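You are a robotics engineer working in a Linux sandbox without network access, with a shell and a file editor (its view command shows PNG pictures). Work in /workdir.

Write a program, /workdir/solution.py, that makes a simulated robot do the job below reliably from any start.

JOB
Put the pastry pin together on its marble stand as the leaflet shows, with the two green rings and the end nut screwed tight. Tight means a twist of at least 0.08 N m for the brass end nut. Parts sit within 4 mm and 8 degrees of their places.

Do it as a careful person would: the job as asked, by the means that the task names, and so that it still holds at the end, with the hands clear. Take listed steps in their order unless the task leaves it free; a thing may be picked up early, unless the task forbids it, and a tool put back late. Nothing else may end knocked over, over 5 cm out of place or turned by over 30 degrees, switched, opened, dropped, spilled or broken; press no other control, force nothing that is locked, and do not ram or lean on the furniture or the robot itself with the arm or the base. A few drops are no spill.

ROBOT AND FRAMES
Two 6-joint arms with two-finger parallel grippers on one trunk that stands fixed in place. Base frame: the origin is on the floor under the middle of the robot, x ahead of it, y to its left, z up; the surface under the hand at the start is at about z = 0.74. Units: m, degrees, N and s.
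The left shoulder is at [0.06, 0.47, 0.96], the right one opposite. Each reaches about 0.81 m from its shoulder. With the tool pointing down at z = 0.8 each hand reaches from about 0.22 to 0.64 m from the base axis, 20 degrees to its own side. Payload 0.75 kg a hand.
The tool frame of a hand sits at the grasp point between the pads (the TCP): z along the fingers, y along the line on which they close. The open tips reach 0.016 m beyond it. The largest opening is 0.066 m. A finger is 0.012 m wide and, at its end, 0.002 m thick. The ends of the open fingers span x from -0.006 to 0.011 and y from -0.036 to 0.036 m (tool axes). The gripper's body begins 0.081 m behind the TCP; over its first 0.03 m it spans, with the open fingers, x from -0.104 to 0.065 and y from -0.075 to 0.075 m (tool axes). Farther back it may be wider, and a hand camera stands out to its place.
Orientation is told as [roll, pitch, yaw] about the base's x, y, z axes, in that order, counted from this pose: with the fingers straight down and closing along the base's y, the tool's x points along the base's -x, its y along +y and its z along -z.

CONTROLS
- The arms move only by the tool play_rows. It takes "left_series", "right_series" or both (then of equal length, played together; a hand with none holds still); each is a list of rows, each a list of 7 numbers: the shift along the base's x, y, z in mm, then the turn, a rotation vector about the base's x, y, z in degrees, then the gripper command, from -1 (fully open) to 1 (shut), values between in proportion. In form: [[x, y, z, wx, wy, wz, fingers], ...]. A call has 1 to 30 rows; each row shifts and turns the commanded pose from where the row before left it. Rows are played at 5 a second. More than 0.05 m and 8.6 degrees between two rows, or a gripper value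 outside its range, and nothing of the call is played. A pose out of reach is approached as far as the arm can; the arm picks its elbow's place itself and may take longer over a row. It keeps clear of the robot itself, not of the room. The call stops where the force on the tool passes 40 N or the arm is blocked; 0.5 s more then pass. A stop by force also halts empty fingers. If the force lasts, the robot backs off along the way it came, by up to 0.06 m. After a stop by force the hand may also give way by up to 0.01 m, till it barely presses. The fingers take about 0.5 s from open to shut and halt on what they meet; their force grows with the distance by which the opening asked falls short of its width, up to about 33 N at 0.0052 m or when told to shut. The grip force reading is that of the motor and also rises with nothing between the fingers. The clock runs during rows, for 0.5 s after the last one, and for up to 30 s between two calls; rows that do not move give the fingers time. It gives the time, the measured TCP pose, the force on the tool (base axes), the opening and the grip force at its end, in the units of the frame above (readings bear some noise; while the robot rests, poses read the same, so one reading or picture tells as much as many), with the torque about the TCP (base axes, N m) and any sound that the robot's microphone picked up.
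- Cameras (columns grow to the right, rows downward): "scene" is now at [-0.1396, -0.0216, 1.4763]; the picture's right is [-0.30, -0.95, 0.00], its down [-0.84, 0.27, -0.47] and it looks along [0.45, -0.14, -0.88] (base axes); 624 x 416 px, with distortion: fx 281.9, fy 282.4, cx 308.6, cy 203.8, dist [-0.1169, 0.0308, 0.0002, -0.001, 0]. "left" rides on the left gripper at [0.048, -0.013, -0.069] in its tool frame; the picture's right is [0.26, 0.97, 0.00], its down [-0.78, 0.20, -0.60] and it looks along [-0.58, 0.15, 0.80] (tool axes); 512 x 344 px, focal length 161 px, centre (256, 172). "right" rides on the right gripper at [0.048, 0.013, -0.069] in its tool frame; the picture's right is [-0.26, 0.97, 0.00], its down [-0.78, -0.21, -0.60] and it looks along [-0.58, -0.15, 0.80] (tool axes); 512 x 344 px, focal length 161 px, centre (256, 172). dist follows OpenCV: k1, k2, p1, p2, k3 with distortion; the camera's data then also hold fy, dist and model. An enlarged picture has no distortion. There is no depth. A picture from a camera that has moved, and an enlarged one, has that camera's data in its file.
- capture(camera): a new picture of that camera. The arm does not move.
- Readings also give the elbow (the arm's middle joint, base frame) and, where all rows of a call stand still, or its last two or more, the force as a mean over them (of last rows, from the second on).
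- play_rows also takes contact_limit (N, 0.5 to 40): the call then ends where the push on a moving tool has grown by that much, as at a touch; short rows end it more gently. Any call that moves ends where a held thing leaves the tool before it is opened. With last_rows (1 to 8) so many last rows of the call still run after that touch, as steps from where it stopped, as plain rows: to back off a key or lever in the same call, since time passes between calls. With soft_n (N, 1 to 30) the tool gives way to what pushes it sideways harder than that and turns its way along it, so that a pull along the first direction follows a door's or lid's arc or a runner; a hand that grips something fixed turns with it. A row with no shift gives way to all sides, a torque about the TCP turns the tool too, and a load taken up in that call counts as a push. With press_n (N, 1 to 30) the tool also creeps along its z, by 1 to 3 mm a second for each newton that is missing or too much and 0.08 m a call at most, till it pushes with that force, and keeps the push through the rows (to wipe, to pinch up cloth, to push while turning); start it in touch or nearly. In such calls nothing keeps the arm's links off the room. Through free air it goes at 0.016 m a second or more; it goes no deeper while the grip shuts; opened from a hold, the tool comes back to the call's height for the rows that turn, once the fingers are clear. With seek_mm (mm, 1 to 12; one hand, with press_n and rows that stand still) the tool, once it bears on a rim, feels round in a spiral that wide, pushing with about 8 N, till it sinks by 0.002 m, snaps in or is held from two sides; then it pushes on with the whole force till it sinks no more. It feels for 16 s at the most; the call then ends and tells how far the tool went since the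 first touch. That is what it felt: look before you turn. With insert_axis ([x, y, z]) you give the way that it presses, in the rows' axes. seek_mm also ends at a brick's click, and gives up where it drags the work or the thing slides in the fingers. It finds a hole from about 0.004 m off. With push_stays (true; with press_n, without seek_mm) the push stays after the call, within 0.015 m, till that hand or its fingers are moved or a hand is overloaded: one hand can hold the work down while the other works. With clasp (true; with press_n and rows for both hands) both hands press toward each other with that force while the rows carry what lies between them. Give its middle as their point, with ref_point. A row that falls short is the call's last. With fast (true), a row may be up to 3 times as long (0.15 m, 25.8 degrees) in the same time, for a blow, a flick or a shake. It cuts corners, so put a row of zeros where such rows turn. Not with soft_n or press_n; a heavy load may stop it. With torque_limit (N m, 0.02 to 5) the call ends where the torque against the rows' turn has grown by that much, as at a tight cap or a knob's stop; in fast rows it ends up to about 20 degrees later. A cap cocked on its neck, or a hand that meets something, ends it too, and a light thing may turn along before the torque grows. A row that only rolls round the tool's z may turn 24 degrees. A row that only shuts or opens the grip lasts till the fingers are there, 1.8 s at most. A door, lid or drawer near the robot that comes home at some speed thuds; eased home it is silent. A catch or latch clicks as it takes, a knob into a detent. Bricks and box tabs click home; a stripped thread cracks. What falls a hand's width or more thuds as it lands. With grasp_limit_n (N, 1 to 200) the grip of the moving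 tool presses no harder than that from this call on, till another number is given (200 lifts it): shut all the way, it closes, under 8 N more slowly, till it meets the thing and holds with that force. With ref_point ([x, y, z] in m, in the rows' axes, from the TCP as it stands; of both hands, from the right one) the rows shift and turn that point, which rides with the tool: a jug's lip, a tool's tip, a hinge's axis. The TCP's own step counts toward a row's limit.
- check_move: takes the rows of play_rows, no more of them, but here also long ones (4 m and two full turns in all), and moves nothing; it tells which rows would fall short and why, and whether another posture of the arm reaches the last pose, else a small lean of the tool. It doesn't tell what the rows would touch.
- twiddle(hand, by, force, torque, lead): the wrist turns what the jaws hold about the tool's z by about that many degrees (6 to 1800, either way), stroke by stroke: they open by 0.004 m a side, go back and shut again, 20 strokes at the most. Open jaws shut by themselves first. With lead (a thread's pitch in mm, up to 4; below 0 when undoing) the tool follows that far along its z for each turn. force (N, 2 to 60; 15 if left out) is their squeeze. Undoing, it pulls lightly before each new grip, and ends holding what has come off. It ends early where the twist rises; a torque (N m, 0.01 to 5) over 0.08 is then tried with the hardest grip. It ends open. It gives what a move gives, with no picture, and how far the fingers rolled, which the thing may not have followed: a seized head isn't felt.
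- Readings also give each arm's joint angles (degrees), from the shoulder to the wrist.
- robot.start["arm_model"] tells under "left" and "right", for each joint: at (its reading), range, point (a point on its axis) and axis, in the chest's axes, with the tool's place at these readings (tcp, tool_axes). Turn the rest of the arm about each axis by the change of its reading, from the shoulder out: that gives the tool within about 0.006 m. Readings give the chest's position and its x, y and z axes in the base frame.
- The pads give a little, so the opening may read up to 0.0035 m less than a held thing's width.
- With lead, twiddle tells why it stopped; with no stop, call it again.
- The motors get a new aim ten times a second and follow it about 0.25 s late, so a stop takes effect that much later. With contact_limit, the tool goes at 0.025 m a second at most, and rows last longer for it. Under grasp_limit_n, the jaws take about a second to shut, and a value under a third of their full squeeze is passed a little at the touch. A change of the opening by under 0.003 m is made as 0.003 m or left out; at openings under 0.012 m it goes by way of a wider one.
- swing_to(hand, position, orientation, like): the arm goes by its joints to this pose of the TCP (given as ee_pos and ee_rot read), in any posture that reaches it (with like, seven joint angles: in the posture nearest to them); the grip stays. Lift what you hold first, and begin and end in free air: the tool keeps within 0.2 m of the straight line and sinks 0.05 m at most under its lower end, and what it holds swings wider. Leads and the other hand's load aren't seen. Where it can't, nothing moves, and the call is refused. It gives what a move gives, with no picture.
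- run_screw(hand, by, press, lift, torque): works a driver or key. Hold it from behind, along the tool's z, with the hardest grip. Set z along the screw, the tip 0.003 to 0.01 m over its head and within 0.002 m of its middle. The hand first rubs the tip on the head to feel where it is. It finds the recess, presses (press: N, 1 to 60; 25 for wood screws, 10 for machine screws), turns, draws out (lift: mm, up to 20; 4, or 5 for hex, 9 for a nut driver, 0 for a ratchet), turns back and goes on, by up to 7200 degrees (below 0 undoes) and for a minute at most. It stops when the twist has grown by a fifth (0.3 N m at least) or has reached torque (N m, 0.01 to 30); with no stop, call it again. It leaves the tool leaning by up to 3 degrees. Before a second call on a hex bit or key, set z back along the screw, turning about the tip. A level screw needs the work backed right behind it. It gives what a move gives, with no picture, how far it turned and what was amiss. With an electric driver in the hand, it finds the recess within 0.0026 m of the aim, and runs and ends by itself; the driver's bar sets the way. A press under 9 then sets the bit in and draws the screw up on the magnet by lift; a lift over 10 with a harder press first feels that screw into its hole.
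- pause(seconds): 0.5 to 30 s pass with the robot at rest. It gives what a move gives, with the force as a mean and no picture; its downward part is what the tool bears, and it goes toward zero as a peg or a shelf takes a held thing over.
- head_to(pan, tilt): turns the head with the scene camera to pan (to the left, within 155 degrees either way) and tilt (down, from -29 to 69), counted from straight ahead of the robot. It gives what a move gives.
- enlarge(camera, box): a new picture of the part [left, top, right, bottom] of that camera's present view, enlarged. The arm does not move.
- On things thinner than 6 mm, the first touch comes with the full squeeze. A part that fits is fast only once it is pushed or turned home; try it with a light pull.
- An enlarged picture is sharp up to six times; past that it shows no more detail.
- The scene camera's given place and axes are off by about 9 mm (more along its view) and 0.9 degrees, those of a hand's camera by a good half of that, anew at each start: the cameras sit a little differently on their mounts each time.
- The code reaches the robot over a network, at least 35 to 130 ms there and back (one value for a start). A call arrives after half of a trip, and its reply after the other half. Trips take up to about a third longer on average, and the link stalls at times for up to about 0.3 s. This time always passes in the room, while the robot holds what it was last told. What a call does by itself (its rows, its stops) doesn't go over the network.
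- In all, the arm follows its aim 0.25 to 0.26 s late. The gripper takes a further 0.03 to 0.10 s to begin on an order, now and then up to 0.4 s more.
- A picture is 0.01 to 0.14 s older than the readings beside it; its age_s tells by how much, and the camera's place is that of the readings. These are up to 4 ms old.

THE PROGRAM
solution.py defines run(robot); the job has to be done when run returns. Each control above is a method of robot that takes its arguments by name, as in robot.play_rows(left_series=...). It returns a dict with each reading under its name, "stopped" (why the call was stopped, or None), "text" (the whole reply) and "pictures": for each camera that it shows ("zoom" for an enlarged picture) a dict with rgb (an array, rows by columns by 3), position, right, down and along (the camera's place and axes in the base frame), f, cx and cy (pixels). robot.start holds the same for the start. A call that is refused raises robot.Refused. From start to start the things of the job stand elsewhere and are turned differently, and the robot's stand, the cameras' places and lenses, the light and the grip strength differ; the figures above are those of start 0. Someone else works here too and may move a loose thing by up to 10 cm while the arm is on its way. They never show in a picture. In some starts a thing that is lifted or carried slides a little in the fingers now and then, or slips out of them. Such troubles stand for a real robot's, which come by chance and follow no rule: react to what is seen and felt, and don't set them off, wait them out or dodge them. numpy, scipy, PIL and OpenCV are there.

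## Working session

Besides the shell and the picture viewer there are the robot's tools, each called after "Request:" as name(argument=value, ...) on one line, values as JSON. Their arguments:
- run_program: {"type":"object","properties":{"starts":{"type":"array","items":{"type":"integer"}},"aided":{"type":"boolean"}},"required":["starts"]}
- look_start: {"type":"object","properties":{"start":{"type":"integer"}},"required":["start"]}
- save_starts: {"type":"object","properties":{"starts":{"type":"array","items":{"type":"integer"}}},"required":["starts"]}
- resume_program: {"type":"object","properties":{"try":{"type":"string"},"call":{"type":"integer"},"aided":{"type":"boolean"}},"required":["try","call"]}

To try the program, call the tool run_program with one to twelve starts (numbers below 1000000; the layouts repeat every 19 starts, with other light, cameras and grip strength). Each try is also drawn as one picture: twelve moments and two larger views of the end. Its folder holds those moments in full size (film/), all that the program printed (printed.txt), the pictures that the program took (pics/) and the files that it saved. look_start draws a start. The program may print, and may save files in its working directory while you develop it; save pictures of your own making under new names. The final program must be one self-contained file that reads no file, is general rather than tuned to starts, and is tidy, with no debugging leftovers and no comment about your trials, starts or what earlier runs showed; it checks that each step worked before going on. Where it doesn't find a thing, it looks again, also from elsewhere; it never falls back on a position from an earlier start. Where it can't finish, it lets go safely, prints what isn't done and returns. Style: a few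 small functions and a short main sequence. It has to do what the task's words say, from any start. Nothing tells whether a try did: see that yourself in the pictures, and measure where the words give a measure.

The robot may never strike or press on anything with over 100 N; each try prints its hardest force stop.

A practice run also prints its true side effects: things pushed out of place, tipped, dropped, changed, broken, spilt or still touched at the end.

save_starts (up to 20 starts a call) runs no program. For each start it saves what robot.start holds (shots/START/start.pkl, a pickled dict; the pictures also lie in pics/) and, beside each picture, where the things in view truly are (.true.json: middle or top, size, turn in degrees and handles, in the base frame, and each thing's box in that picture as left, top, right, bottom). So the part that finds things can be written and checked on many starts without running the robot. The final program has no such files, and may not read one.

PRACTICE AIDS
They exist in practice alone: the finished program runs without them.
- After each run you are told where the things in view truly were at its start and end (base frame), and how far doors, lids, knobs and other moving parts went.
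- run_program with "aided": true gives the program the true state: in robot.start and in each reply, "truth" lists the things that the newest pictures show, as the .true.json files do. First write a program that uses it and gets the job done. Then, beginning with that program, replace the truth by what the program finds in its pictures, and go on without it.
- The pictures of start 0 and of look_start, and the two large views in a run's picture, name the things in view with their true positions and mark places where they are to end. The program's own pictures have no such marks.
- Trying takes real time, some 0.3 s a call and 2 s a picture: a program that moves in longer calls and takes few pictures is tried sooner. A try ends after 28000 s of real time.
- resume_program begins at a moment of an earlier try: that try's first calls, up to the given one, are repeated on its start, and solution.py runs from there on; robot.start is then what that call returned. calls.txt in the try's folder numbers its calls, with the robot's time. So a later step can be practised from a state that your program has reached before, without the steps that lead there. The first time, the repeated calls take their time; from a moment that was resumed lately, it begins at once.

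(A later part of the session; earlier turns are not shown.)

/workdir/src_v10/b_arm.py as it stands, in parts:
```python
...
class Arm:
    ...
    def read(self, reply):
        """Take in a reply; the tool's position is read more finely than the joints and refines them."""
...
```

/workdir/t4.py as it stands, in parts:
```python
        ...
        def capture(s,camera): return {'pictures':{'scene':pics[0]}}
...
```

```bash
cd /workdir && awk 'NR>=415 && NR<=790 {d=$2-p; p=$2; printf "%s:%s%.1f ", $1, substr($4,1,2), d} END{print ""}' runs/064_start2008/calls.txt; ls runs/064_start2008/film; ls runs/064_start2008/pics | tail -12; ls runs/064_start2008/pics | wc -l
```

```text
415:en794.5 416:pl2.4 417:en0.1 418:pl3.5 419:pl1.8 420:pl0.8 421:pl1.5 422:pl3.2 423:pl1.4 424:pl3.3 425:pl1.2 426:pl0.8 427:pl1.5 428:pl3.2 429:pl1.4 430:pl3.3 431:pl1.6 432:pl1.0 433:pl1.4 434:pl3.2 435:pl1.4 436:pl3.3 437:pl1.4 438:pl3.2 439:pl1.5 440:pl3.2 441:pl1.4 442:pl3.3 443:pl1.4 444:pl3.2 445:pl1.5 446:pl3.2 447:pl1.4 448:pl3.3 449:pl1.4 450:pl3.2 451:pl1.4 452:pl3.3 453:pl1.4 454:pl3.2 455:pl1.5 456:pl3.2 457:pl1.4 458:pl3.3 459:pl1.4 460:pl3.3 461:pl1.4 462:pl3.2 463:pl1.4 464:pl3.2 465:pl1.5 466:pl3.2 467:pl1.5 468:pl3.2 469:pl1.4 470:pl3.2 471:pl1.5 472:pl3.2 473:pl1.5 474:pl3.2 475:pl1.4 476:pl3.2 477:pl1.5 478:pl3.2 479:pl1.4 480:pl3.3 481:pl1.4 482:pl3.2 483:pl1.5 484:pl3.5 485:pl1.4 486:pl3.2 487:pl1.4 488:pl3.3 489:pl1.4 490:pl3.2 491:pl1.5 492:pl3.2 493:pl1.4 494:pl3.2 495:pl1.5 496:pl3.2 497:pl1.4 498:pl3.3 499:pl1.2 500:pl3.3 501:pl1.4 502:pl3.3 503:pl1.4 504:pl3.2 505:pl1.5 506:pl3.2 507:pl1.4 508:pl3.2 509:pl1.5 510:pl3.2 511:pl1.5 512:pl3.2 513:pl1.4 514:pl3.3 515:pl1.4 516:pl3.2 517:pl1.5 518:pl3.2 519:pl1.4 520:pl3.2 521:pl1.5 522:pl3.2 523:pl1.4 524:pl3.3 525:pl1.4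 526:pl3.2 527:pl1.4 528:pl3.3 529:pl1.4 530:pl3.2 531:pl1.5 532:pl3.2 533:pl1.4 534:pl3.3 535:pl1.4 536:pl3.3 537:pl1.4 538:pl3.3 539:pl1.4 540:pl3.2 541:pl1.4 542:pl3.3 543:pl1.4 544:pl3.2 545:pl1.4 546:pl3.3 547:pl1.4 548:pl3.2 549:pl1.5 550:pl3.2 551:pl1.4 552:pl3.2 553:pl1.5 554:pl3.2 555:pl1.4 556:pl3.3 557:pl1.4 558:pl3.2 559:pl1.4 560:pl3.3 561:pl1.5 562:pl3.2 563:pl1.4 564:pl3.2 565:pl1.5 566:pl3.2 567:pl1.4 568:pl3.3 569:pl1.4 570:pl3.2 571:pl1.5 572:pl3.2 573:pl1.4 574:pl3.3 575:pl1.4 576:pl3.2 577:pl1.4 578:pl3.3 579:pl1.4 580:pl3.2 581:pl1.5 582:pl3.2 583:pl1.6 584:pl3.3 585:pl1.4 586:pl3.4 587:pl1.4 588:pl3.2 589:pl1.4 590:pl3.3 591:pl1.2 592:pl3.2 593:pl1.8 594:pl3.3 595:pl1.4 596:pl3.2 597:pl1.5 598:pl3.2 599:pl1.4 600:pl3.3 601:pl1.4 602:pl3.2 603:pl1.4 604:pl3.3 605:pl1.6 606:pl3.2 607:pl1.4 608:pl3.2 609:pl1.5 610:pl3.2 611:pl1.4 612:pl3.3 613:pl1.4 614:pl3.2 615:pl1.5 616:pl3.2 617:pl1.4 618:pl3.3 619:pl1.4 620:pl3.2 621:pl1.5 622:pl3.2 623:pl1.4 624:pl3.2 625:pl1.5 626:pl3.2 627:pl1.4 628:pl3.3 629:pl1.4 630:pl3.2 631:pl1.5 632:pl3.2 633:pl1.8 634:pl3.3 635:pl1.4 636:pl3.2 637:pl1.4 638:pl3.3 639:pl1.4 640:pl3.2 641:pl1.5 642:pl3.2 643:pl1.4 644:pl3.3 645:pl1.4 646:pl3.2 647:pl1.5 648:pl3.2 649:pl1.4 650:pl3.3 651:pl1.4 652:pl3.2 653:pl1.5 654:pl3.2 655:pl1.4 656:pl3.2 657:pl1.5 658:pl3.2 659:pl1.4 660:pl3.3 661:pl1.4 662:pl3.2 663:pl1.5 664:pl3.2 665:pl1.4 666:pl3.2 667:pl1.5 668:pl3.2 669:pl1.4 670:pl3.3 671:pl1.2 672:pl3.2 673:pl1.4 674:pl3.3 675:pl1.4 676:pl3.3 677:pl1.4 678:pl3.2 679:pl1.5 680:pl3.2 681:pl1.4 682:pl3.3 683:pl1.4 684:pl3.2 685:pl1.4 686:pl3.3 687:pl1.4 688:pl3.2 689:pl1.5 690:pl3.2 691:pl1.4 692:pl3.3 693:pl1.4 694:pl3.2 695:pl1.5 696:pl3.2 697:pl1.4 698:pl3.2 699:pl1.5 700:pl3.2 701:pl1.4 702:pl3.2 703:pl1.5 704:pl3.2 705:pl1.6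 706:pl3.2 707:pl1.5 708:pl3.2 709:pl1.4 710:pl3.3 711:pl1.2 712:pl3.2 713:he1.2 714:ca0.2 715:pl0.8 716:pl0.8 717:pl0.8 718:pl1.5 719:pl2.0 720:pl6.9 721:pl1.6 722:sw0.9 723:pl2.2 724:pl6.7 725:pl2.6 726:sw0.9 727:en0.1 728:en0.1 729:en0.4 730:pl2.0 731:pl6.7 732:en0.1 733:pl2.1 734:en0.1 735:pl2.0 736:pl1.2 737:pl1.3 738:pl1.2 739:pl1.2 740:pl1.5 741:pl0.8 742:pl0.9 743:pl1.4 744:pl4.6 745:pl2.5 746:en0.1 747:pl3.6 748:en0.1 749:pl1.6 750:pl1.3 751:pl6.7 752:pl1.6 753:en0.1 754:pl2.1 755:en0.1 756:pl2.1 757:pl1.2 758:pl1.2 759:pl1.3 760:pl1.2 761:pl1.8 762:pl0.8 763:pl1.5 764:pl3.2 765:pl1.4 766:pl3.3 767:pl1.4 768:pl3.2 769:pl1.5 770:pl3.2 771:pl1.4 772:pl3.3 773:pl1.4 774:pl3.2 775:pl1.4 776:pl3.3 777:pl1.4 778:pl3.2 779:pl1.4 780:pl3.3 781:pl1.5 782:pl3.3 783:pl1.4 784:pl3.2 785:pl1.5 786:pl3.2 787:pl1.4 788:pl3.2 789:pl1.5 790:pl3.2 
00_0s.png
01_211s.png
02_528s.png
03_1172s.png
04_2131s.png
05_2901s.png
06_3755s.png
07_4516s.png
08_5846s.png
09_7528s.png
10_7943s.png
11_9073s.png
790_zoom.json
790_zoom.png
792_zoom.json
792_zoom.png
804_zoom.json
804_zoom.png
806_zoom.json
806_zoom.png
811_zoom.json
811_zoom.png
813_zoom.json
813_zoom.png
404
```

```bash
cd /workdir && cat > solution.py <<'EOF'
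import numpy as np
from scipy.spatial.transform import Rotation as Ro
def tool(r, h):
    return Ro.from_euler('xyz', r[h + '_ee_rot'], degrees=True).as_matrix() @ np.diag([-1, 1, -1])
def places(robot):
    r = robot.capture(camera='scene')
    return {n: np.array(t['centre']) * 1000 for t in r['truth'] for n in ('barrel', 'axle', 'brass', 'stand', 'loose') if n in t['name']}
def run(robot):
    r = robot.start
    print(r['text'])
    T = places(robot)
    ax = T['brass'] - T['barrel']; ax /= np.linalg.norm(ax)
    def tell():
        T = places(robot)
        print(' '.join(f"{n} {((T[n] - T['barrel']) @ ax):.1f}" for n in T), T['brass'], T['axle'], T['barrel'])
    tell()
    def felt(r):
        out = []
        for h, depth, side in (('left', 0.012, 1), ('right', 0.008, -1)):
            lever = tool(r, h)[:, 2] * depth
            out.append((np.array(r[h + '_torque']) + np.cross(lever, r[h + '_ft_force'])) @ ax * side)
        return np.round(out, 2), round(np.mean(out), 3), r['left_ft_force'], r['right_ft_force'], r['left_gripper_width'], r['right_gripper_width'], r['left_grasp_force'], r['right_grasp_force']
    print('start', *felt(r))
    robot.capture(camera='left'); robot.capture(camera='right')
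    still = lambda g, n=3: [[0] * 6 + [g]] * n
    def stroke(r):
        r = robot.play_rows(right_series=still(-0.21))
        ref = list(-tool(r, 'right')[:, 2] * 0.008)
        r = robot.play_rows(right_series=[[0, 0, 0, *(-5 * ax), -0.21]] * 10 + still(-0.21, 2), ref_point=ref)
        r = robot.play_rows(right_series=still(1))
        ref = list(-tool(r, 'right')[:, 2] * 0.008)
        r = robot.play_rows(right_series=[[0, 0, 0, *(5 * ax), 1]] * 10 + still(1, 2), ref_point=ref)
        print(*felt(r), r['right_ee_rot'], flush=True)
        return r
    for _ in range(8): r = stroke(r)
    tell()
    print('left open')
    robot.play_rows(left_series=still(-0.1))
    for _ in range(6): r = stroke(r)
    print('left shut')
    robot.play_rows(left_series=still(1))
    for _ in range(8): r = stroke(r)
    tell()
EOF
```

```text
(no output)
```

Request:
resume_program(try="064_start2008", call=690, aided=true)

```text
start 2008: the program ran to its end; ended at 1628 s after 96 calls; force stops 0; side effects: pin axle is still touched; picture: runs/066_start2008/film.png
truly, at the start (base frame, m): marble pin stand middle [0.568, -0.005, 0.762], turned 99.0 degrees; pin barrel middle [0.466, 0.035, 0.781], turned -179.0 degrees; green gauge ring middle [0.542, 0.11, 0.744], turned 89.0 degrees; green gauge ring middle [0.486, -0.217, 0.744], turned -167.0 degrees; handled axle middle [0.399, -0.017, 0.766], turned 87.0 degrees; loose pin handle middle [0.452, 0.235, 0.775], turned -152.0 degrees; brass end nut middle [0.362, 0.23, 0.749], turned 49.0 degrees; notched rest middle [0.437, -0.016, 0.754], turned -89.0 degrees; orange gauge ring middle [0.575, -0.195, 0.744], turned -90.0 degrees; tamarind ball middle [0.49, 0.367, 0.755], turned -97.0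 degrees; orange gauge ring middle [0.575, 0.265, 0.744], turned -90.0 degrees; pastry pin leaflet middle [0.747, -0.033, 0.873], turned -94.0 degrees
truly, at the end (base frame, m): marble pin stand middle [0.568, -0.006, 0.762], turned 99.0 degrees; pin barrel middle [0.569, -0.027, 0.791], turned -168.0 degrees; green gauge ring middle [0.558, 0.058, 0.789], turned -175.0 degrees; green gauge ring middle [0.58, -0.11, 0.793], turned -177.0 degrees; handled axle middle [0.568, -0.023, 0.791], turned 6.0 degrees; loose pin handle middle [0.554, 0.098, 0.787], turned -173.0 degrees; brass end nut middle [0.548, 0.141, 0.786], turned 3.0 degrees; orange gauge ring middle [0.575, -0.195, 0.744], turned -90.0 degrees; pastry pin leaflet middle [0.747, -0.033, 0.873], turned -94.0 degrees; notched rest middle [0.436, -0.016, 0.754], turned -89.0 degrees; coconut tart middle [0.575, 0.367, 0.751], turned -90.0 degrees; tamarind ball middle [0.49, 0.367, 0.755], turned -97.0 degrees; pink coconut square middle [0.66, 0.367, 0.754], turned -83.0 degrees; coconut drop middle [0.575, 0.443, 0.754], turned -90.0 degrees; coconut tart middle [0.49, 0.443, 0.751], turned -97.0 degrees; pink coconut square middle [0.66, 0.443, 0.754], turned -83.0 degrees
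. 789.] [567.  -4. 789.] [568.  -8. 790.]
start [ 0.03 -0.1 ] -0.032 [-0.1, 0.7, -0.6] [-4.7, -2.5, 3.7] 0.0253 0.024 20.1 22.1
[0.15 0.19] 0.17 [0.0, -1.4, -1.2] [-14.6, -8.2, -0.4] 0.0253 0.0198 20.3 22.1 [-13.5, 1.9, 99.4]
[0.15 0.24] 0.197 [1.2, -1.1, -1.5] [-14.7, -6.5, -0.2] 0.0253 0.0205 20.3 22.4 [-13.6, 1.7, 99.3]
[0.13 0.2 ] 0.167 [-0.9, -1.4, -1.0] [-16.0, -8.2, 1.2] 0.0253 0.0198 20.5 21.7 [-13.3, 1.8, 99.5]
[0.16 0.23] 0.196 [-0.6, -0.8, -1.0] [-14.6, -7.1, 0.3] 0.0253 0.0202 20.0 22.2 [-13.6, 1.8, 99.6]
[0.1  0.17] 0.137 [-0.5, -1.6, -0.3] [-15.9, -9.0, 0.0] 0.0253 0.0198 20.1 21.4 [-13.4, 1.7, 99.6]
[0.11 0.19] 0.146 [0.3, -1.4, -0.1] [-14.9, -7.6, -0.4] 0.0253 0.0198 20.4 21.4 [-13.4, 1.8, 99.6]
[0.12 0.15] 0.137 [0.7, -0.1, -0.5] [-14.5, -6.5, -0.5] 0.0253 0.0198 20.7 21.8 [-13.6, 1.5, 99.6]
[0.03 0.2 ] 0.115 [-0.9, -0.5, 0.7] [-13.1, -7.1, 1.6] 0.0221 0.0205 21.0 22.0 [-14.0, 1.6, 99.4]
stand 3.8 barrel 0.0 axle 4.1 loose 123.9 brass 168.2 [546. 157. 780.] [565.  -6. 794.] [566. -10. 794.]
left open
[-0.03  0.05] 0.008 [0.2, -0.2, -1.2] [-14.7, -7.1, 1.0] 0.0362 0.0218 0.0 21.9 [-13.6, 1.8, 99.7]
[-0.04  0.06] 0.011 [0.3, -0.3, -0.5] [-13.9, -6.6, 1.1] 0.0362 0.0218 0.1 22.0 [-13.9, 1.9, 99.4]
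[-0.03  0.04] 0.005 [0.1, -0.8, 0.1] [-14.0, -8.2, 0.9] 0.0362 0.0227 0.0 22.1 [-13.9, 1.9, 99.9]
[-0.04  0.02] -0.012 [0.0, 0.8, -0.2] [-14.6, -8.5, 0.5] 0.0362 0.0218 0.1 21.8 [-13.4, 2.0, 99.5]
[-0.07  0.04] -0.014 [-0.2, 0.2, 0.3] [-14.4, -7.7, 0.4] 0.0362 0.0218 0.2 21.8 [-13.8, 1.6, 99.5]
[-0.04  0.04] 0.004 [-0.1, 0.1, -0.3] [-14.6, -6.6, 0.1] 0.0362 0.0227 0.1 21.8 [-13.7, 1.8, 99.8]
left shut
[0.08 0.02] 0.052 [0.9, -0.4, 0.0] [-14.5, -7.8, 0.7] 0.0 0.0218 16.1 22.4 [-13.4, 2.0, 99.4]
[ 0.03 -0.01] 0.01 [-1.4, 0.7, 0.8] [-14.5, -8.9, 0.6] 0.0 0.0218 16.1 22.2 [-13.4, 1.9, 99.4]
[0.06 0.03] 0.043 [-0.7, 0.2, 1.1] [-15.5, -8.5, 1.2] 0.0 0.0218 16.0 22.3 [-13.3, 1.6, 99.6]
[0.05 0.03] 0.038 [0.7, 0.5, 0.1] [-14.6, -8.4, -0.6] 0.0 0.0218 16.2 21.7 [-13.5, 1.6, 99.6]
[ 0.04 -0.  ] 0.02 [-0.4, 0.8, 0.2] [-14.4, -7.2, -0.1] 0.0 0.0218 15.9 21.9 [-13.8, 1.6, 99.6]
[0.05 0.02] 0.033 [-1.2, 0.2, 0.2] [-14.6, -7.0, -0.2] 0.0 0.0214 15.9 21.9 [-13.5, 1.8, 99.5]
[0.02 0.01] 0.015 [-0.9, -0.7, 0.0] [-13.7, -9.2, 0.5] 0.0 0.0218 16.2 22.5 [-13.4, 1.8, 99.5]
[0.   0.04] 0.023 [-0.1, -0.2, 0.6] [-12.3, -5.8, 0.3] 0.0 0.0218 16.6 22.6 [-13.8, 1.7, 99.5]
stand 21.1 barrel 0.0 axle 4.1 loose 125.9 brass 169.3 [548. 141. 786.] [568. -23. 791.] [569. -27. 791.]
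```

```bash
cd /workdir && cp solution.py src/x_r.py && cp final_v2.py solution.py && head -c 2500 runs/066_start2008/printed.txt; ls runs/066_start2008/pics | head -20
```

```text
time_s: 1428.9
left_ee_pos: [0.5379, 0.1675, 0.7974]
left_ee_rot: [18.7, -53.7, -97.0]
left_ft_force: [-0.1, 0.7, -0.6]
left_mean force: [0.07, -0.06, -0.73]
left_torque: [0.04, 0.04, 0.03]
left_gripper_width: 0.0253
left_grasp_force: 20.1
left_joint angles: [18.3, 44.8, 0.0, 92.7, 86.9, 43.3, -138.7]
left_elbow: [0.3011, 0.39, 1.1309]
right_ee_pos: [0.5849, -0.1429, 0.7975]
right_ee_rot: [-13.9, 2.1, 99.4]
right_ft_force: [-4.7, -2.5, 3.7]
right_mean force: [-10.0, -5.82, 2.12]
right_torque: [-0.17, 0.04, -0.14]
right_gripper_width: 0.024
right_grasp_force: 22.1
right_joint angles: [34.4, 58.5, 0.0, 45.9, -8.6, 64.1, -62.3]
right_elbow: [0.297, -0.308, 1.0662]
right joints allow a turn about the tool's z of: [230.0, -110.0]
chest position: [-0.0001, -0.0001, 0.96]
chest axes: [[1.0, 0.0, 0.0001], [0.0, 1.0, 0.0], [-0.0001, 0.0, 1.0]]
head pan, tilt: [0.1, 50.0]
stand 2.1 barrel 0.0 axle 4.1 loose 125.5 brass 168.9 [543. 159. 789.] [567.  -4. 789.] [568.  -8. 790.]
start [ 0.03 -0.1 ] -0.032 [-0.1, 0.7, -0.6] [-4.7, -2.5, 3.7] 0.0253 0.024 20.1 22.1
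[0.15 0.19] 0.17 [0.0, -1.4, -1.2] [-14.6, -8.2, -0.4] 0.0253 0.0198 20.3 22.1 [-13.5, 1.9, 99.4]
[0.15 0.24] 0.197 [1.2, -1.1, -1.5] [-14.7, -6.5, -0.2] 0.0253 0.0205 20.3 22.4 [-13.6, 1.7, 99.3]
[0.13 0.2 ] 0.167 [-0.9, -1.4, -1.0] [-16.0, -8.2, 1.2] 0.0253 0.0198 20.5 21.7 [-13.3, 1.8, 99.5]
[0.16 0.23] 0.196 [-0.6, -0.8, -1.0] [-14.6, -7.1, 0.3] 0.0253 0.0202 20.0 22.2 [-13.6, 1.8, 99.6]
[0.1  0.17] 0.137 [-0.5, -1.6, -0.3] [-15.9, -9.0, 0.0] 0.0253 0.0198 20.1 21.4 [-13.4, 1.7, 99.6]
[0.11 0.19] 0.146 [0.3, -1.4, -0.1] [-14.9, -7.6, -0.4] 0.0253 0.0198 20.4 21.4 [-13.4, 1.8, 99.6]
[0.12 0.15] 0.137 [0.7, -0.1, -0.5] [-14.5, -6.5, -0.5] 0.0253 0.0198 20.7 21.8 [-13.6, 1.5, 99.6]
[0.03 0.2 ] 0.115 [-0.9, -0.5, 0.7] [-13.1, -7.1, 1.6] 0.0221 0.0205 21.0 22.0 [-14.0, 1.6, 99.4]
stand 3.8 barrel 0.0 axle 4.1 loose 123.9 brass 168.2 [546. 157. 780.] [565.  -6. 794.] [566. -10. 794.]
left open
[-0.03  0.05] 0.008 [0.2, -0.2, -1.2] [-14.7, -7.1, 1.0] 0.0362 0.0218 0.0 21.9 [-13.6, 1.8, 99.7]
[-0.04  0.06] 0.011 [0.3, -0.3, -0.5] [-13.9, -6.6, 1.1] 0.0362 0.0218 0.1 22.0 [-13.9, 1.9, 99.4]
[-0.03  0.04] 0.005 [0.1, -0.8, 0.1] [-14.0, -8.2, 0.9] 0.0362 0.0227 0.0 22.1 [-13.9, 1.9, 99.9]
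[-0.04  0.02] -0.012 [0.0, 0.8, -0.2] [-14.6, -8.5, 0.5] 0.0362 0.0218 0.1 21.8 [-13.4, 2.0, 99.5]
[-0.07  0.04] -0.014 [-0.2, 0.2, 0.3] [-14.4, -7.7, 0.4] 0.0362 0.0218 0.2 21.8 [-13.8, 1.6, 99.5]
[-0.04  0.04] 0.004 [-0.1, 0.1, -0.749_scene.json
749_scene.png
750_scene.json
750_scene.png
751_left.json
751_left.png
752_right.json
752_right.png
785_scene.json
785_scene.png
845_scene.json
845_scene.png
```

```bash
cd /workdir && ls runs/062_start1002 | grep -v jpg; grep -n "twist" runs/062_start1002/log.txt | awk '{printf "%s %s | ", $1, $4} END{print ""}' | sed 's/[0-9]*:\[/[/g'; grep -n "def play" -A32 solution.py; grep -n "def order" -A22 solution.py
```

```text
c109.pkl
c13.pkl
c165.pkl
c210.pkl
c280.pkl
c32.pkl
c330.pkl
c51.pkl
c548.pkl
c570.pkl
c76.pkl
calls.txt
film
film.png
log.txt
pics
printed.txt
raw.txt
solution.py
[377] 0.0 | [381] -0.0 | [385] -0.01 | [389] -0.01 | [393] -0.01 | [397] 0.0 | [401] -0.01 | [411] 0.02 | [415] -0.05 | [419] 0.02 | [423] -0.01 | [427] 0.03 | [431] 0.01 | [435] 0.01 | [439] -0.0 | [443] -0.0 | [447] 0.02 | [451] -0.02 | [455] 0.02 | [459] -0.0 | [463] -0.03 | [467] -0.01 | [471] 0.01 | [475] 0.0 | [479] 0.03 | [483] 0.02 | [487] 0.02 | [491] 0.0 | [495] -0.02 | [499] -0.01 | [503] 0.0 | [507] 0.11 | [511] 0.07 | [515] 0.08 | [519] 0.12 | [523] 0.09 | [527] 0.12 | [531] 0.12 | 
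291:    def play(self, aims):
292-        """Send the joints through these aims."""
293-        for first in range(0, len(aims), 30):
294-            rows, sent = [], self.sent
295-            for aim in aims[first:first + 30]:
296-                step = gap(sent, self.forward(aim))
297-                step = np.r_[step[:3].round(1), step[3:].round(2)]
298-                sent = nudged(sent, step)
299-                rows.append([*map(float, step), self.command])
300-            reply = self.order('play_rows', **{self.name + '_series': rows})
301-            self.sent = sent
302-            if reply['stopped'] or 'out of reach' in reply['text']:
303-                self.sent, self.aim_known = self.forward(self.joints), False
304-                raise Trouble(f'the {self.name} arm was stopped: {reply["stopped"] or "out of reach"}')
305-
306-    def follow(self, path, learn=True):
307-        """Move along a path of joint readings, each joint's aim leading it by its friction."""
308-        sag, friction = self.lead.T
309-        ways, way = [], np.zeros(6)
310-        for step in np.diff([self.joints, *path], axis=0):
311-            way = np.where(abs(step) > 0.02, np.sign(step), way)
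312-            ways.append(way)
313-        aims = [q + sag + friction * w for q, w in zip([self.joints, *path], [ways[0], *ways])]
314-        moved = norm(path[-1] - self.joints)
315-        self.play([*aims[len(path) == 1:], aims[-1], aims[-1]])
316-        if learn and self.aim_known:
317-            self.learn_lead(aims[-1] - self.joints, way, moved)
318-
319-    def learn_lead(self, needed, way, moved):
320-        for j, doubt in enumerate(self.lead_doubt):
321-            doubt += np.diag([min(0.02 + 0.006 * moved, 0.3), min(0.005 + 0.001 * moved, 0.03)]) ** 2
322-            if way[j]:
323-                row = np.array([1, way[j]])
284:    def order(self, control, **arguments):
285-        """Work one of the robot's controls; its reply tells about both arms."""
286-        reply = getattr(self.robot, control)(**arguments)
287-        for arm in self.pair:
288-            arm.read(reply)
289-        return reply
290-
291-    def play(self, aims):
292-        """Send the joints through these aims."""
293-        for first in range(0, len(aims), 30):
294-            rows, sent = [], self.sent
295-            for aim in aims[first:first + 30]:
296-                step = gap(sent, self.forward(aim))
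297-                step = np.r_[step[:3].round(1), step[3:].round(2)]
298-                sent = nudged(sent, step)
299-                rows.append([*map(float, step), self.command])
300-            reply = self.order('play_rows', **{self.name + '_series': rows})
301-            self.sent = sent
302-            if reply['stopped'] or 'out of reach' in reply['text']:
303-                self.sent, self.aim_known = self.forward(self.joints), False
304-                raise Trouble(f'the {self.name} arm was stopped: {reply["stopped"] or "out of reach"}')
305-
306-    def follow(self, path, learn=True):
```

```bash
cd /workdir && cat > an6.py <<'EOF'
import re,sys,ast,numpy as np
def parse(run):
    L=open(f'runs/{run}/raw.txt').read().split('\n'); out={}
    for a,b in zip(L[::2],L[1::2]):
        n=int(a.split()[0]); d={'call':a}
        for p in b.split(' | '):
            if ': ' in p:
                k,v=p.strip().split(': ',1)
                try: d[k]=np.array(ast.literal_eval(v))
                except Exception: d[k]=v
        out[n]=d
    return out
if __name__=='__main__':
    run=sys.argv[1]; R=parse(run)
    ends=[(int(m[1]),float(m[2])) for m in re.finditer(r'\[(\d+)\] twist \d+ (\S+)',open(f'runs/{run}/log.txt').read())]
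    np.set_printoptions(linewidth=250,suppress=True)
    for n,t in ends:
        e,o=R[n-2],R[n-1]
        print(n-2,f'{t:5.2f}','dt %.1f'%(e['time_s']-R[n-3]['time_s']),'F',e['right_ft_force'],'M',e.get('right_mean force'),'T',e['right_torque'],'L',e['left_torque'],'| after',o['right_ft_force'],'dq',(o['right_joint angles']-e['right_joint angles']).round(1))
EOF
python3 an6.py 062_start1002
```

```text
375  0.00 dt 4.0 F [-14.1 -11.2   2.1] M [-12.8  -10.36   2.17] T [ 0.07 -0.13  0.1 ] L [-0.1   0.1  -0.06] | after [-13.   -8.8   1.5] dq [0.  0.  0.  0.  0.1 0.  0. ]
379 -0.00 dt 4.0 F [-12.9 -11.4   3.8] M [-11.75 -10.51   3.59] T [-0.01 -0.14  0.09] L [-0.04  0.09 -0.04] | after [-4.1 -3.4  1. ] dq [-0.1  0.   0.   0.3  0.1 -0.5  0. ]
383 -0.01 dt 4.0 F [-9.3 -7.7  1.7] M [-10.59  -9.24   1.44] T [ 0.01 -0.18  0.03] L [-0.06  0.07 -0.07] | after [-12.6 -10.7   1. ] dq [ 0.   0.2  0.  -0.4  0.4  0.5  0. ]
387 -0.01 dt 4.0 F [-12.7 -10.5   2.3] M [-11.1   -9.09   2.31] T [-0.07 -0.19 -0.01] L [ 0.04  0.02 -0.07] | after [-11.2  -8.1   1.5] dq [ 0.   0.1  0.   0.   0.3  0.1 -0.1]
391 -0.01 dt 4.0 F [-13.1  -9.8   1.6] M [-11.47  -9.75   1.41] T [-0.08 -0.19  0.12] L [ 0.02  0.04 -0.07] | after [-13.1 -11.4   2.1] dq [-0.1  0.2  0.  -0.3  0.3  0.4  0. ]
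395  0.00 dt 4.0 F [-13.  -12.    1.8] M [-12.19 -11.1    2.46] T [-0.06 -0.2   0.08] L [-0.02  0.03 -0.09] | after [-13. -12.   1.] dq [ 0.   0.5  0.  -0.7  0.4  0.7 -0.1]
399 -0.01 dt 4.0 F [-12.3 -10.3   2.9] M [-11.49  -9.78   3.18] T [-0.04 -0.18  0.01] L [ 0.03  0.03 -0.09] | after [-10.7  -8.8   1.1] dq [ 0.   0.4  0.  -0.2  0.4  0.2  0. ]
409  0.02 dt 4.0 F [-12.3  -9.2   2.2] M [-11.07  -8.98   2.5 ] T [-0.03 -0.17 -0.08] L [ 0.08  0.08 -0.13] | after [-9.4 -7.3  1.3] dq [ 0.   0.1  0.   0.   0.3  0.  -0.1]
413 -0.05 dt 4.0 F [-6.  -3.8  2.5] M [-7.59 -6.3   2.25] T [-0.11 -0.12 -0.05] L [ 0.09  0.07 -0.08] | after [-13.1 -10.2   1. ] dq [0.  0.3 0.  0.  0.  0.6 0. ]
417  0.02 dt 4.0 F [-11.9  -9.1   1.5] M [-10.88  -7.77   1.85] T [ 0.   -0.18  0.07] L [ 0.03  0.08 -0.08] | after [-11.8  -9.4   1.8] dq [-0.3  0.4  0.  -0.3  0.   0.7  0. ]
421 -0.01 dt 4.0 F [-13.  -10.6   3.8] M None T [-0.08 -0.19  0.08] L [ 0.05  0.03 -0.09] | after [-0.6 -0.6  1.5] dq [ 0.   0.   0.   0.1  0.  -0.3  0. ]
425  0.03 dt 4.0 F [-10.6  -8.8   2.7] M [-10.28  -7.97   2.29] T [ 0.04 -0.21  0.07] L [ 0.07  0.09 -0.05] | after [-4.4 -1.9  1.5] dq [-0.2  0.1  0.   0.   0.   0.4  0. ]
429  0.01 dt 4.0 F [-11.7 -10.4   2.9] M [-11.48  -9.7    1.77] T [-0.02 -0.19  0.12] L [ 0.02  0.07 -0.1 ] | after [-12.8 -10.8   1.5] dq [ 0.   0.3  0.  -0.4  0.3  0.4  0. ]
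433  0.01 dt 4.0 F [-12.8  -9.8   3.3] M [-11.92  -9.47   2.82] T [ 0.06 -0.17  0.11] L [0.04 0.07 0.01] | after [-8.9 -7.6  1.4] dq [-0.2  0.4  0.  -0.5  0.4  0.4  0. ]
437 -0.00 dt 4.2 F [-11.2  -9.9   1. ] M [-11.04  -8.78   0.74] T [-0.03 -0.19  0.05] L [ 0.04  0.05 -0.09] | after [-13.6 -11.1   2.1] dq [-0.2  0.2  0.  -0.3  0.4  0.5  0. ]
441 -0.00 dt 4.0 F [-11.   -9.9   0.3] M [-10.39  -8.6    1.05] T [ 0.02 -0.21  0.01] L [ 0.08  0.04 -0.06] | after [-2.9 -2.   2.5] dq [-0.1  0.   0.   0.   0.3  0.2  0. ]
445  0.02 dt 4.0 F [-13.1 -10.    2.1] M [-11.33  -8.8    2.21] T [ 0.03 -0.19  0.07] L [ 0.02  0.06 -0.04] | after [-10.7 -10.4   1.2] dq [-0.2  0.1  0.   0.   0.3  0.2  0. ]
449 -0.02 dt 4.0 F [-13.8 -11.4   1.3] M [-12.14 -10.36   1.54] T [-0.04 -0.17  0.14] L [ 0.01  0.02 -0.06] | after [-10.6  -9.4   1.2] dq [ 0.   0.   0.  -0.1  0.   0.   0. ]
453  0.02 dt 4.0 F [-11.7  -9.2   1.7] M [-10.75  -7.49   1.98] T [ 0.12 -0.22  0.02] L [ 0.02  0.05 -0.02] | after [0.4 0.5 1.5] dq [-0.4  0.1  0.   0.1  0.   0.1  0. ]
457 -0.00 dt 4.0 F [-12.8 -10.4   2.6] M [-11.64  -9.79   2.56] T [-0.01 -0.2   0.1 ] L [ 0.05  0.03 -0.06] | after [-10.7  -8.    1.8] dq [ 0.   0.7  0.  -1.2  0.   1.2  0. ]
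461 -0.03 dt 4.0 F [-12.2  -9.6   1.7] M [-10.6   -9.03   2.1 ] T [-0.05 -0.21 -0.06] L [ 0.11 -0.02 -0.02] | after [-13.2 -11.7   2.6] dq [-0.1  0.6  0.  -0.7  0.   0.8 -0.1]
465 -0.01 dt 4.0 F [-12.2 -10.1   2.1] M [-11.3   -8.47   2.37] T [-0.06 -0.19  0.03] L [ 0.06  0.03 -0.06] | after [-13.2 -10.6   0.4] dq [ 0.   0.8  0.  -1.2  0.   1.1 -0.1]
469  0.01 dt 4.0 F [-11.8  -9.7   1.2] M [-10.67  -8.5    1.89] T [-0.03 -0.23  0.04] L [ 0.07  0.04 -0.1 ] | after [-12.4  -8.9   0.9] dq [ 0.   0.5  0.  -0.6  0.   0.9  0. ]
473  0.00 dt 4.0 F [-12.3 -10.4   1.9] M [-11.28  -8.96   1.57] T [-0.03 -0.21  0.01] L [ 0.06  0.04 -0.02] | after [-7.8 -5.6  1.4] dq [ 0.   0.3  0.  -0.3  0.4  0.4  0. ]
477  0.03 dt 4.0 F [-13.6 -11.6   1.9] M [-12.16 -10.23   1.98] T [ 0.01 -0.17  0.1 ] L [ 0.05  0.11 -0.07] | after [-13.1 -11.4   1.1] dq [-0.1  0.3  0.  -0.6  0.4  0.7  0. ]
481  0.02 dt 4.0 F [-10.6  -9.5   1.5] M [-10.8   -7.91   1.24] T [ 0.07 -0.23  0.1 ] L [ 0.02  0.06 -0.06] | after [-9.6 -7.5  1.1] dq [-0.1  0.2  0.  -0.3  0.   0.6  0. ]
485  0.02 dt 4.0 F [-12.9 -10.    2.5] M [-11.51  -9.29   2.63] T [ 0.04 -0.21  0.09] L [ 0.04  0.07 -0.03] | after [-11.2  -9.1   1.9] dq [-0.3  0.2  0.   0.   0.3  0.2  0. ]
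489  0.00 dt 4.0 F [-12.7 -11.4   1.6] M [-11.9  -10.1    2.02] T [ 0.02 -0.18  0.06] L [ 0.03  0.07 -0.06] | after [-13.7 -10.8   2.4] dq [-0.1  0.2  0.  -0.4  0.3  0.6  0. ]
493 -0.02 dt 4.0 F [-12.6 -10.2   3.2] M [-11.22  -9.3    3.12] T [-0.02 -0.16  0.12] L [ 0.1   0.05 -0.05] | after [-9.9 -7.4  1.9] dq [ 0.   0.1  0.  -0.1  0.4  0.   0. ]
497 -0.01 dt 4.0 F [-13.4 -10.1   0.9] M [-11.41  -9.92   1.44] T [ 0.09 -0.18  0.02] L [ 0.06  0.03 -0.07] | after [-2.3 -1.8  1.8] dq [ 0.   0.   0.   0.   0.  -0.2  0. ]
501  0.00 dt 4.0 F [-14.  -11.1   1.7] M [-12.13  -9.52   1.52] T [ 0.01 -0.2   0.04] L [ 0.05  0.04 -0.06] | after [-13.3 -10.3   1.1] dq [-0.2  0.3  0.  -0.5  0.4  0.6  0. ]
505  0.11 dt 4.0 F [-12.5 -10.3   0.5] M [-12.05  -8.95   1.5 ] T [ 0.06 -0.31 -0.08] L [0.06 0.14 0.  ] | after [-9.2 -8.   1.3] dq [-0.2  0.   0.   0.   0.4  0.1  0. ]
509  0.07 dt 4.0 F [-12.1 -10.9   1.1] M [-10.74  -8.96   1.17] T [ 0.01 -0.27 -0.06] L [0.06 0.14 0.01] | after [-13.1 -10.5   1. ] dq [-0.1  0.2  0.  -0.4  0.3  0.6 -0.1]
513  0.08 dt 4.0 F [-10.7  -9.5   1.6] M [-10.33  -8.02   2.01] T [ 0.04 -0.27 -0.02] L [ 0.02  0.16 -0.03] | after [-7.9 -6.   1.7] dq [ 0.   0.1  0.   0.   0.3  0.3 -0.2]
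517  0.12 dt 4.1 F [-13.2  -9.8   1.1] M [-11.16  -8.5    1.49] T [ 0.01 -0.3  -0.03] L [ 0.02  0.17 -0.03] | after [-10.3  -8.5   0.6] dq [-0.1  0.3  0.  -0.2  0.   0.7  0. ]
521  0.09 dt 4.1 F [-13.4 -10.6   1.6] M [-12.06  -9.57   1.57] T [ 0.   -0.25 -0.02] L [ 0.06  0.18 -0.04] | after [-10.4  -8.2   1.8] dq [ 0.   0.   0.  -0.1  0.1  0.  -0.1]
525  0.12 dt 4.0 F [-12.8  -9.8   1.1] M [-11.19  -8.56   1.23] T [ 0.02 -0.33 -0.05] L [ 0.04  0.15 -0.02] | after [6.  5.  1.1] dq [ 0.   0.4  0.  -0.4  0.   0.1 -0.1]
529  0.12 dt 4.0 F [-10.6  -8.7   1.4] M [-10.21  -8.04   1.54] T [ 0.04 -0.31 -0.02] L [ 0.    0.19 -0.02] | after [-13.4 -10.8   1.9] dq [-0.1  0.2  0.   0.1  0.3  0.4 -0.1]
```

```bash
cd /workdir && cat > solution.py <<'EOF'
import numpy as np
from scipy.spatial.transform import Rotation as Ro
def tool(r, h):
    return Ro.from_euler('xyz', r[h + '_ee_rot'], degrees=True).as_matrix() @ np.diag([-1, 1, -1])
def run(robot):
    r = robot.start
    ax = np.array([-25, 167, 0.]); ax /= np.linalg.norm(ax)
    def felt(r):
        out = []
        for h, depth, side in (('left', 0.012, 1), ('right', 0.008, -1)):
            lever = tool(r, h)[:, 2] * depth
            out.append((np.array(r[h + '_torque']) + np.cross(lever, r[h + '_ft_force'])) @ ax * side)
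        return np.round(out, 2), round(np.mean(out), 3), r['left_ft_force'], r['right_ft_force'], r.get('right_mean force'), r['right_torque'], r['right_joint angles'], r['right_gripper_width']
    print('start', *felt(r))
    for _ in range(4):
        print(*felt(robot.pause(seconds=0.5)))
EOF
```

```text
(no output)
```

Request:
resume_program(try="064_start2008", call=694, aided=true)

```text
start 2008: the program ran to its end; ended at 1443 s after 4 calls; force stops 0; side effects: pin axle is still touched; pin nut is still touched; picture: runs/067_start2008/film.png
truly, at the start (base frame, m): marble pin stand middle [0.568, -0.005, 0.762], turned 99.0 degrees; pin barrel middle [0.466, 0.035, 0.781], turned -179.0 degrees; green gauge ring middle [0.542, 0.11, 0.744], turned 89.0 degrees; green gauge ring middle [0.486, -0.217, 0.744], turned -167.0 degrees; handled axle middle [0.399, -0.017, 0.766], turned 87.0 degrees; loose pin handle middle [0.452, 0.235, 0.775], turned -152.0 degrees; brass end nut middle [0.362, 0.23, 0.749], turned 49.0 degrees; notched rest middle [0.437, -0.016, 0.754], turned -89.0 degrees; orange gauge ring middle [0.575, -0.195, 0.744], turned -90.0 degrees; tamarind ball middle [0.49, 0.367, 0.755], turned -97.0 degrees; orange gauge ring middle [0.575, 0.265, 0.744], turned -90.0 degrees; pastry pin leaflet middle [0.747, -0.033, 0.873], turned -94.0 degrees
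truly, at the end (base frame, m): marble pin stand middle [0.568, -0.006, 0.762], turned 99.0 degrees; pin barrel middle [0.568, -0.008, 0.79], turned 145.0 degrees; green gauge ring middle [0.555, 0.076, 0.789], turned -171.0 degrees; green gauge ring middle [0.581, -0.092, 0.789], turned -171.0 degrees; handled axle middle [0.567, -0.004, 0.789], turned 8.0 degrees; loose pin handle middle [0.549, 0.116, 0.788], turned -171.0 degrees; brass end nut middle [0.543, 0.159, 0.789], turned 9.0 degrees; orange gauge ring middle [0.575, -0.195, 0.744], turned -90.0 degrees; notched rest middle [0.436, -0.016, 0.754], turned -89.0 degrees; pastry pin leaflet middle [0.747, -0.033, 0.873], turned -94.0 degrees; coconut tart middle [0.575, 0.367, 0.751], turned -90.0 degrees; tamarind ball middle [0.49, 0.367, 0.755], turned -97.0 degrees; pink coconut square middle [0.66, 0.367, 0.754], turned -83.0 degrees; coconut drop middle [0.575, 0.443, 0.754], turned -90.0 degrees; coconut tart middle [0.49, 0.443, 0.751], turned -97.0 degrees; pink coconut square middle [0.66, 0.443, 0.754], turned -83.0 degrees
start [0.12 0.11] 0.114 [0.1, 0.5, -0.9] [-13.2, -8.7, 2.4] [-12.71, -7.79, 1.45] [0.04, -0.21, -0.04] [34.3, 58.1, 0.0, 46.7, -8.4, 63.5, -62.5] 0.024
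[0.13 0.13] 0.128 [-0.2, -0.2, -0.7] [-12.7, -7.3, 1.9] [-13.39, -8.22, 1.62] [0.04, -0.23, -0.07] [34.3, 58.2, 0.0, 46.6, -8.4, 63.5, -62.5] 0.024
[0.1  0.08] 0.092 [-0.1, -0.8, -0.8] [-12.5, -8.1, 2.1] [-12.7, -7.51, 1.96] [0.02, -0.18, -0.06] [34.3, 58.2, 0.0, 46.6, -8.4, 63.6, -62.5] 0.024
[0.12 0.12] 0.123 [0.2, -0.8, -0.9] [-11.4, -6.9, 1.3] [-12.08, -7.4, 2.03] [0.05, -0.21, -0.04] [34.3, 58.2, 0.0, 46.6, -8.4, 63.6, -62.5] 0.024
[0.09 0.08] 0.083 [0.1, -0.3, -1.6] [-11.7, -7.0, 2.1] [-11.43, -6.58, 1.93] [0.03, -0.17, -0.03] [34.3, 58.2, 0.0, 46.5, -8.4, 63.6, -62.5] 0.024
```

```bash
cd /workdir && cp solution.py src/x_r2.py && cp final_v2.py solution.py
```

```text
(no output)
```

```bash
cd /workdir && md5sum solution.py final_v2.py && cp src/x_r2.py solution.py && sed -i 's/range(4)/range(1)/' solution.py && ls runs | tail -3
```

```text
33ce124f8ae84dd28bca88b4f8cf6254  solution.py
33ce124f8ae84dd28bca88b4f8cf6254  final_v2.py
065_start2011
066_start2008
067_start2008
```

Request:
resume_program(try="064_start2008", call=698, aided=true)

```text
start 2008: the program ran to its end; ended at 1449 s after 1 calls; force stops 0; side effects: pin axle is still touched; pin nut is still touched; picture: runs/068_start2008/film.png
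truly, at the start (base frame, m): marble pin stand middle [0.568, -0.005, 0.762], turned 99.0 degrees; pin barrel middle [0.466, 0.035, 0.781], turned -179.0 degrees; green gauge ring middle [0.542, 0.11, 0.744], turned 89.0 degrees; green gauge ring middle [0.486, -0.217, 0.744], turned -167.0 degrees; handled axle middle [0.399, -0.017, 0.766], turned 87.0 degrees; loose pin handle middle [0.452, 0.235, 0.775], turned -152.0 degrees; brass end nut middle [0.362, 0.23, 0.749], turned 49.0 degrees; notched rest middle [0.437, -0.016, 0.754], turned -89.0 degrees; orange gauge ring middle [0.575, -0.195, 0.744], turned -90.0 degrees; tamarind ball middle [0.49, 0.367, 0.755], turned -97.0 degrees; orange gauge ring middle [0.575, 0.265, 0.744], turned -90.0 degrees; pastry pin leaflet middle [0.747, -0.033, 0.873], turned -94.0 degrees
truly, at the end (base frame, m): marble pin stand middle [0.568, -0.006, 0.762], turned 99.0 degrees; pin barrel middle [0.568, -0.008, 0.79], turned 172.0 degrees; green gauge ring middle [0.555, 0.076, 0.789], turned -171.0 degrees; green gauge ring middle [0.581, -0.092, 0.789], turned -171.0 degrees; handled axle middle [0.567, -0.004, 0.789], turned 8.0 degrees; loose pin handle middle [0.549, 0.116, 0.788], turned -171.0 degrees; brass end nut middle [0.543, 0.159, 0.789], turned 9.0 degrees; orange gauge ring middle [0.575, -0.195, 0.744], turned -90.0 degrees; notched rest middle [0.436, -0.016, 0.754], turned -89.0 degrees; pastry pin leaflet middle [0.747, -0.033, 0.873], turned -94.0 degrees; coconut tart middle [0.575, 0.367, 0.751], turned -90.0 degrees; tamarind ball middle [0.49, 0.367, 0.755], turned -97.0 degrees; pink coconut square middle [0.66, 0.367, 0.754], turned -83.0 degrees; coconut drop middle [0.575, 0.443,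 0.754], turned -90.0 degrees; coconut tart middle [0.49, 0.443, 0.751], turned -97.0 degrees; pink coconut square middle [0.66, 0.443, 0.754], turned -83.0 degrees
start [0.13 0.11] 0.116 [0.1, 0.6, -0.7] [-13.4, -8.8, 2.4] [-12.84, -7.79, 1.51] [0.04, -0.21, -0.03] [34.3, 58.0, 0.0, 47.0, -8.5, 63.0, -62.4] 0.024
[0.15 0.13] 0.139 [-0.3, -0.2, -0.7] [-12.8, -7.3, 1.9] [-13.5, -8.25, 1.66] [0.04, -0.23, -0.06] [34.3, 58.0, 0.0, 47.0, -8.5, 63.1, -62.4] 0.024
```

Request:
resume_program(try="064_start2008", call=702, aided=true)

```text
start 2008: the program ran to its end; ended at 1458 s after 1 calls; force stops 0; side effects: pin axle is still touched; pin nut is still touched; picture: runs/069_start2008/film.png
truly, at the start (base frame, m): marble pin stand middle [0.568, -0.005, 0.762], turned 99.0 degrees; pin barrel middle [0.466, 0.035, 0.781], turned -179.0 degrees; green gauge ring middle [0.542, 0.11, 0.744], turned 89.0 degrees; green gauge ring middle [0.486, -0.217, 0.744], turned -167.0 degrees; handled axle middle [0.399, -0.017, 0.766], turned 87.0 degrees; loose pin handle middle [0.452, 0.235, 0.775], turned -152.0 degrees; brass end nut middle [0.362, 0.23, 0.749], turned 49.0 degrees; notched rest middle [0.437, -0.016, 0.754], turned -89.0 degrees; orange gauge ring middle [0.575, -0.195, 0.744], turned -90.0 degrees; tamarind ball middle [0.49, 0.367, 0.755], turned -97.0 degrees; orange gauge ring middle [0.575, 0.265, 0.744], turned -90.0 degrees; pastry pin leaflet middle [0.747, -0.033, 0.873], turned -94.0 degrees
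truly, at the end (base frame, m): marble pin stand middle [0.568, -0.006, 0.762], turned 99.0 degrees; pin barrel middle [0.568, -0.008, 0.79], turned 41.0 degrees; green gauge ring middle [0.555, 0.076, 0.789], turned -171.0 degrees; green gauge ring middle [0.581, -0.092, 0.789], turned -171.0 degrees; handled axle middle [0.567, -0.004, 0.789], turned 7.0 degrees; loose pin handle middle [0.549, 0.116, 0.788], turned -171.0 degrees; brass end nut middle [0.543, 0.16, 0.789], turned 9.0 degrees; orange gauge ring middle [0.575, -0.195, 0.744], turned -90.0 degrees; notched rest middle [0.436, -0.016, 0.754], turned -89.0 degrees; pastry pin leaflet middle [0.747, -0.033, 0.873], turned -94.0 degrees; coconut tart middle [0.575, 0.367, 0.751], turned -90.0 degrees; tamarind ball middle [0.49, 0.367, 0.755], turned -97.0 degrees; pink coconut square middle [0.66, 0.367, 0.754], turned -83.0 degrees; coconut drop middle [0.575, 0.443, 0.754], turned -90.0 degrees; coconut tart middle [0.49, 0.443, 0.751], turned -97.0 degrees; pink coconut square middle [0.66, 0.443, 0.754], turned -83.0 degrees
start [0.12 0.11] 0.115 [-0.1, 0.8, -0.5] [-13.4, -9.1, 2.6] [-12.69, -8.0, 1.75] [0.06, -0.21, -0.08] [34.3, 58.2, 0.0, 46.5, -8.5, 63.5, -62.7] 0.024
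[0.14 0.1 ] 0.121 [-0.4, 0.0, -0.5] [-13.1, -8.4, 1.4] [-13.63, -8.82, 1.78] [0.07, -0.2, -0.11] [34.3, 58.2, 0.0, 46.5, -8.4, 63.6, -62.7] 0.024
```

Request:
resume_program(try="064_start2008", call=768, aided=true)

```text
start 2008: the program ran to its end; ended at 1582 s after 1 calls; force stops 0; side effects: pin axle is still touched; pin nut is still touched; picture: runs/070_start2008/film.png
truly, at the start (base frame, m): marble pin stand middle [0.568, -0.005, 0.762], turned 99.0 degrees; pin barrel middle [0.466, 0.035, 0.781], turned -179.0 degrees; green gauge ring middle [0.542, 0.11, 0.744], turned 89.0 degrees; green gauge ring middle [0.486, -0.217, 0.744], turned -167.0 degrees; handled axle middle [0.399, -0.017, 0.766], turned 87.0 degrees; loose pin handle middle [0.452, 0.235, 0.775], turned -152.0 degrees; brass end nut middle [0.362, 0.23, 0.749], turned 49.0 degrees; notched rest middle [0.437, -0.016, 0.754], turned -89.0 degrees; orange gauge ring middle [0.575, -0.195, 0.744], turned -90.0 degrees; tamarind ball middle [0.49, 0.367, 0.755], turned -97.0 degrees; orange gauge ring middle [0.575, 0.265, 0.744], turned -90.0 degrees; pastry pin leaflet middle [0.747, -0.033, 0.873], turned -94.0 degrees
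truly, at the end (base frame, m): marble pin stand middle [0.568, -0.006, 0.762], turned 99.0 degrees; pin barrel middle [0.568, -0.008, 0.79], turned -179.0 degrees; green gauge ring middle [0.555, 0.075, 0.789], turned -171.0 degrees; green gauge ring middle [0.581, -0.092, 0.789], turned -171.0 degrees; handled axle middle [0.567, -0.004, 0.789], turned -126.0 degrees; loose pin handle middle [0.548, 0.115, 0.788], turned -171.0 degrees; brass end nut middle [0.542, 0.159, 0.789], turned 9.0 degrees; orange gauge ring middle [0.575, -0.195, 0.744], turned -90.0 degrees; notched rest middle [0.436, -0.016, 0.754], turned -89.0 degrees; pastry pin leaflet middle [0.747, -0.033, 0.873], turned -94.0 degrees; coconut tart middle [0.575, 0.367, 0.751], turned -90.0 degrees; tamarind ball middle [0.49, 0.367, 0.755], turned -97.0 degrees; pink coconut square middle [0.66, 0.367, 0.754], turned -83.0 degrees; coconut drop middle [0.575, 0.443, 0.754], turned -90.0 degrees; coconut tart middle [0.49, 0.443, 0.751], turned -97.0 degrees; pink coconut square middle [0.66, 0.443, 0.754], turned -83.0 degrees
start [0.12 0.12] 0.119 [0.3, 0.8, -0.1] [-13.5, -9.2, 2.4] [-12.6, -7.98, 1.64] [0.02, -0.23, 0.0] [34.4, 58.6, 0.0, 45.6, -8.6, 64.3, -62.5] 0.024
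[0.15 0.12] 0.133 [-0.1, 0.1, -0.1] [-13.1, -8.4, 1.3] [-13.62, -8.83, 1.6] [0.04, -0.22, -0.04] [34.4, 58.6, 0.0, 45.5, -8.6, 64.3, -62.5] 0.024
```

Request:
resume_program(try="064_start2008", call=772, aided=true)

```text
start 2008: the program ran to its end; ended at 1591 s after 1 calls; force stops 0; side effects: pin axle is still touched; pin nut is still touched; picture: runs/071_start2008/film.png
truly, at the start (base frame, m): marble pin stand middle [0.568, -0.005, 0.762], turned 99.0 degrees; pin barrel middle [0.466, 0.035, 0.781], turned -179.0 degrees; green gauge ring middle [0.542, 0.11, 0.744], turned 89.0 degrees; green gauge ring middle [0.486, -0.217, 0.744], turned -167.0 degrees; handled axle middle [0.399, -0.017, 0.766], turned 87.0 degrees; loose pin handle middle [0.452, 0.235, 0.775], turned -152.0 degrees; brass end nut middle [0.362, 0.23, 0.749], turned 49.0 degrees; notched rest middle [0.437, -0.016, 0.754], turned -89.0 degrees; orange gauge ring middle [0.575, -0.195, 0.744], turned -90.0 degrees; tamarind ball middle [0.49, 0.367, 0.755], turned -97.0 degrees; orange gauge ring middle [0.575, 0.265, 0.744], turned -90.0 degrees; pastry pin leaflet middle [0.747, -0.033, 0.873], turned -94.0 degrees
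truly, at the end (base frame, m): marble pin stand middle [0.568, -0.006, 0.762], turned 99.0 degrees; pin barrel middle [0.568, -0.008, 0.79], turned 10.0 degrees; green gauge ring middle [0.555, 0.075, 0.789], turned -171.0 degrees; green gauge ring middle [0.581, -0.092, 0.789], turned -171.0 degrees; handled axle middle [0.568, -0.004, 0.789], turned 171.0 degrees; loose pin handle middle [0.549, 0.115, 0.788], turned -171.0 degrees; brass end nut middle [0.542, 0.159, 0.789], turned 9.0 degrees; orange gauge ring middle [0.575, -0.195, 0.744], turned -90.0 degrees; notched rest middle [0.436, -0.016, 0.754], turned -89.0 degrees; pastry pin leaflet middle [0.747, -0.033, 0.873], turned -94.0 degrees; coconut tart middle [0.575, 0.367, 0.751], turned -90.0 degrees; tamarind ball middle [0.49, 0.367, 0.755], turned -97.0 degrees; pink coconut square middle [0.66, 0.367, 0.754], turned -83.0 degrees; coconut drop middle [0.575, 0.443, 0.754], turned -90.0 degrees; coconut tart middle [0.49, 0.443, 0.751], turned -97.0 degrees; pink coconut square middle [0.66, 0.443, 0.754], turned -83.0 degrees
start [0.13 0.11] 0.119 [0.2, 0.8, -0.2] [-14.0, -9.4, 2.4] [-13.13, -8.23, 1.59] [0.01, -0.22, 0.01] [34.4, 58.7, 0.0, 45.5, -8.9, 64.3, -62.3] 0.024
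[0.15 0.13] 0.141 [-0.2, 0.1, -0.2] [-13.4, -8.0, 1.9] [-14.13, -8.89, 1.61] [0.01, -0.24, -0.02] [34.4, 58.7, 0.0, 45.4, -8.8, 64.3, -62.3] 0.024
```

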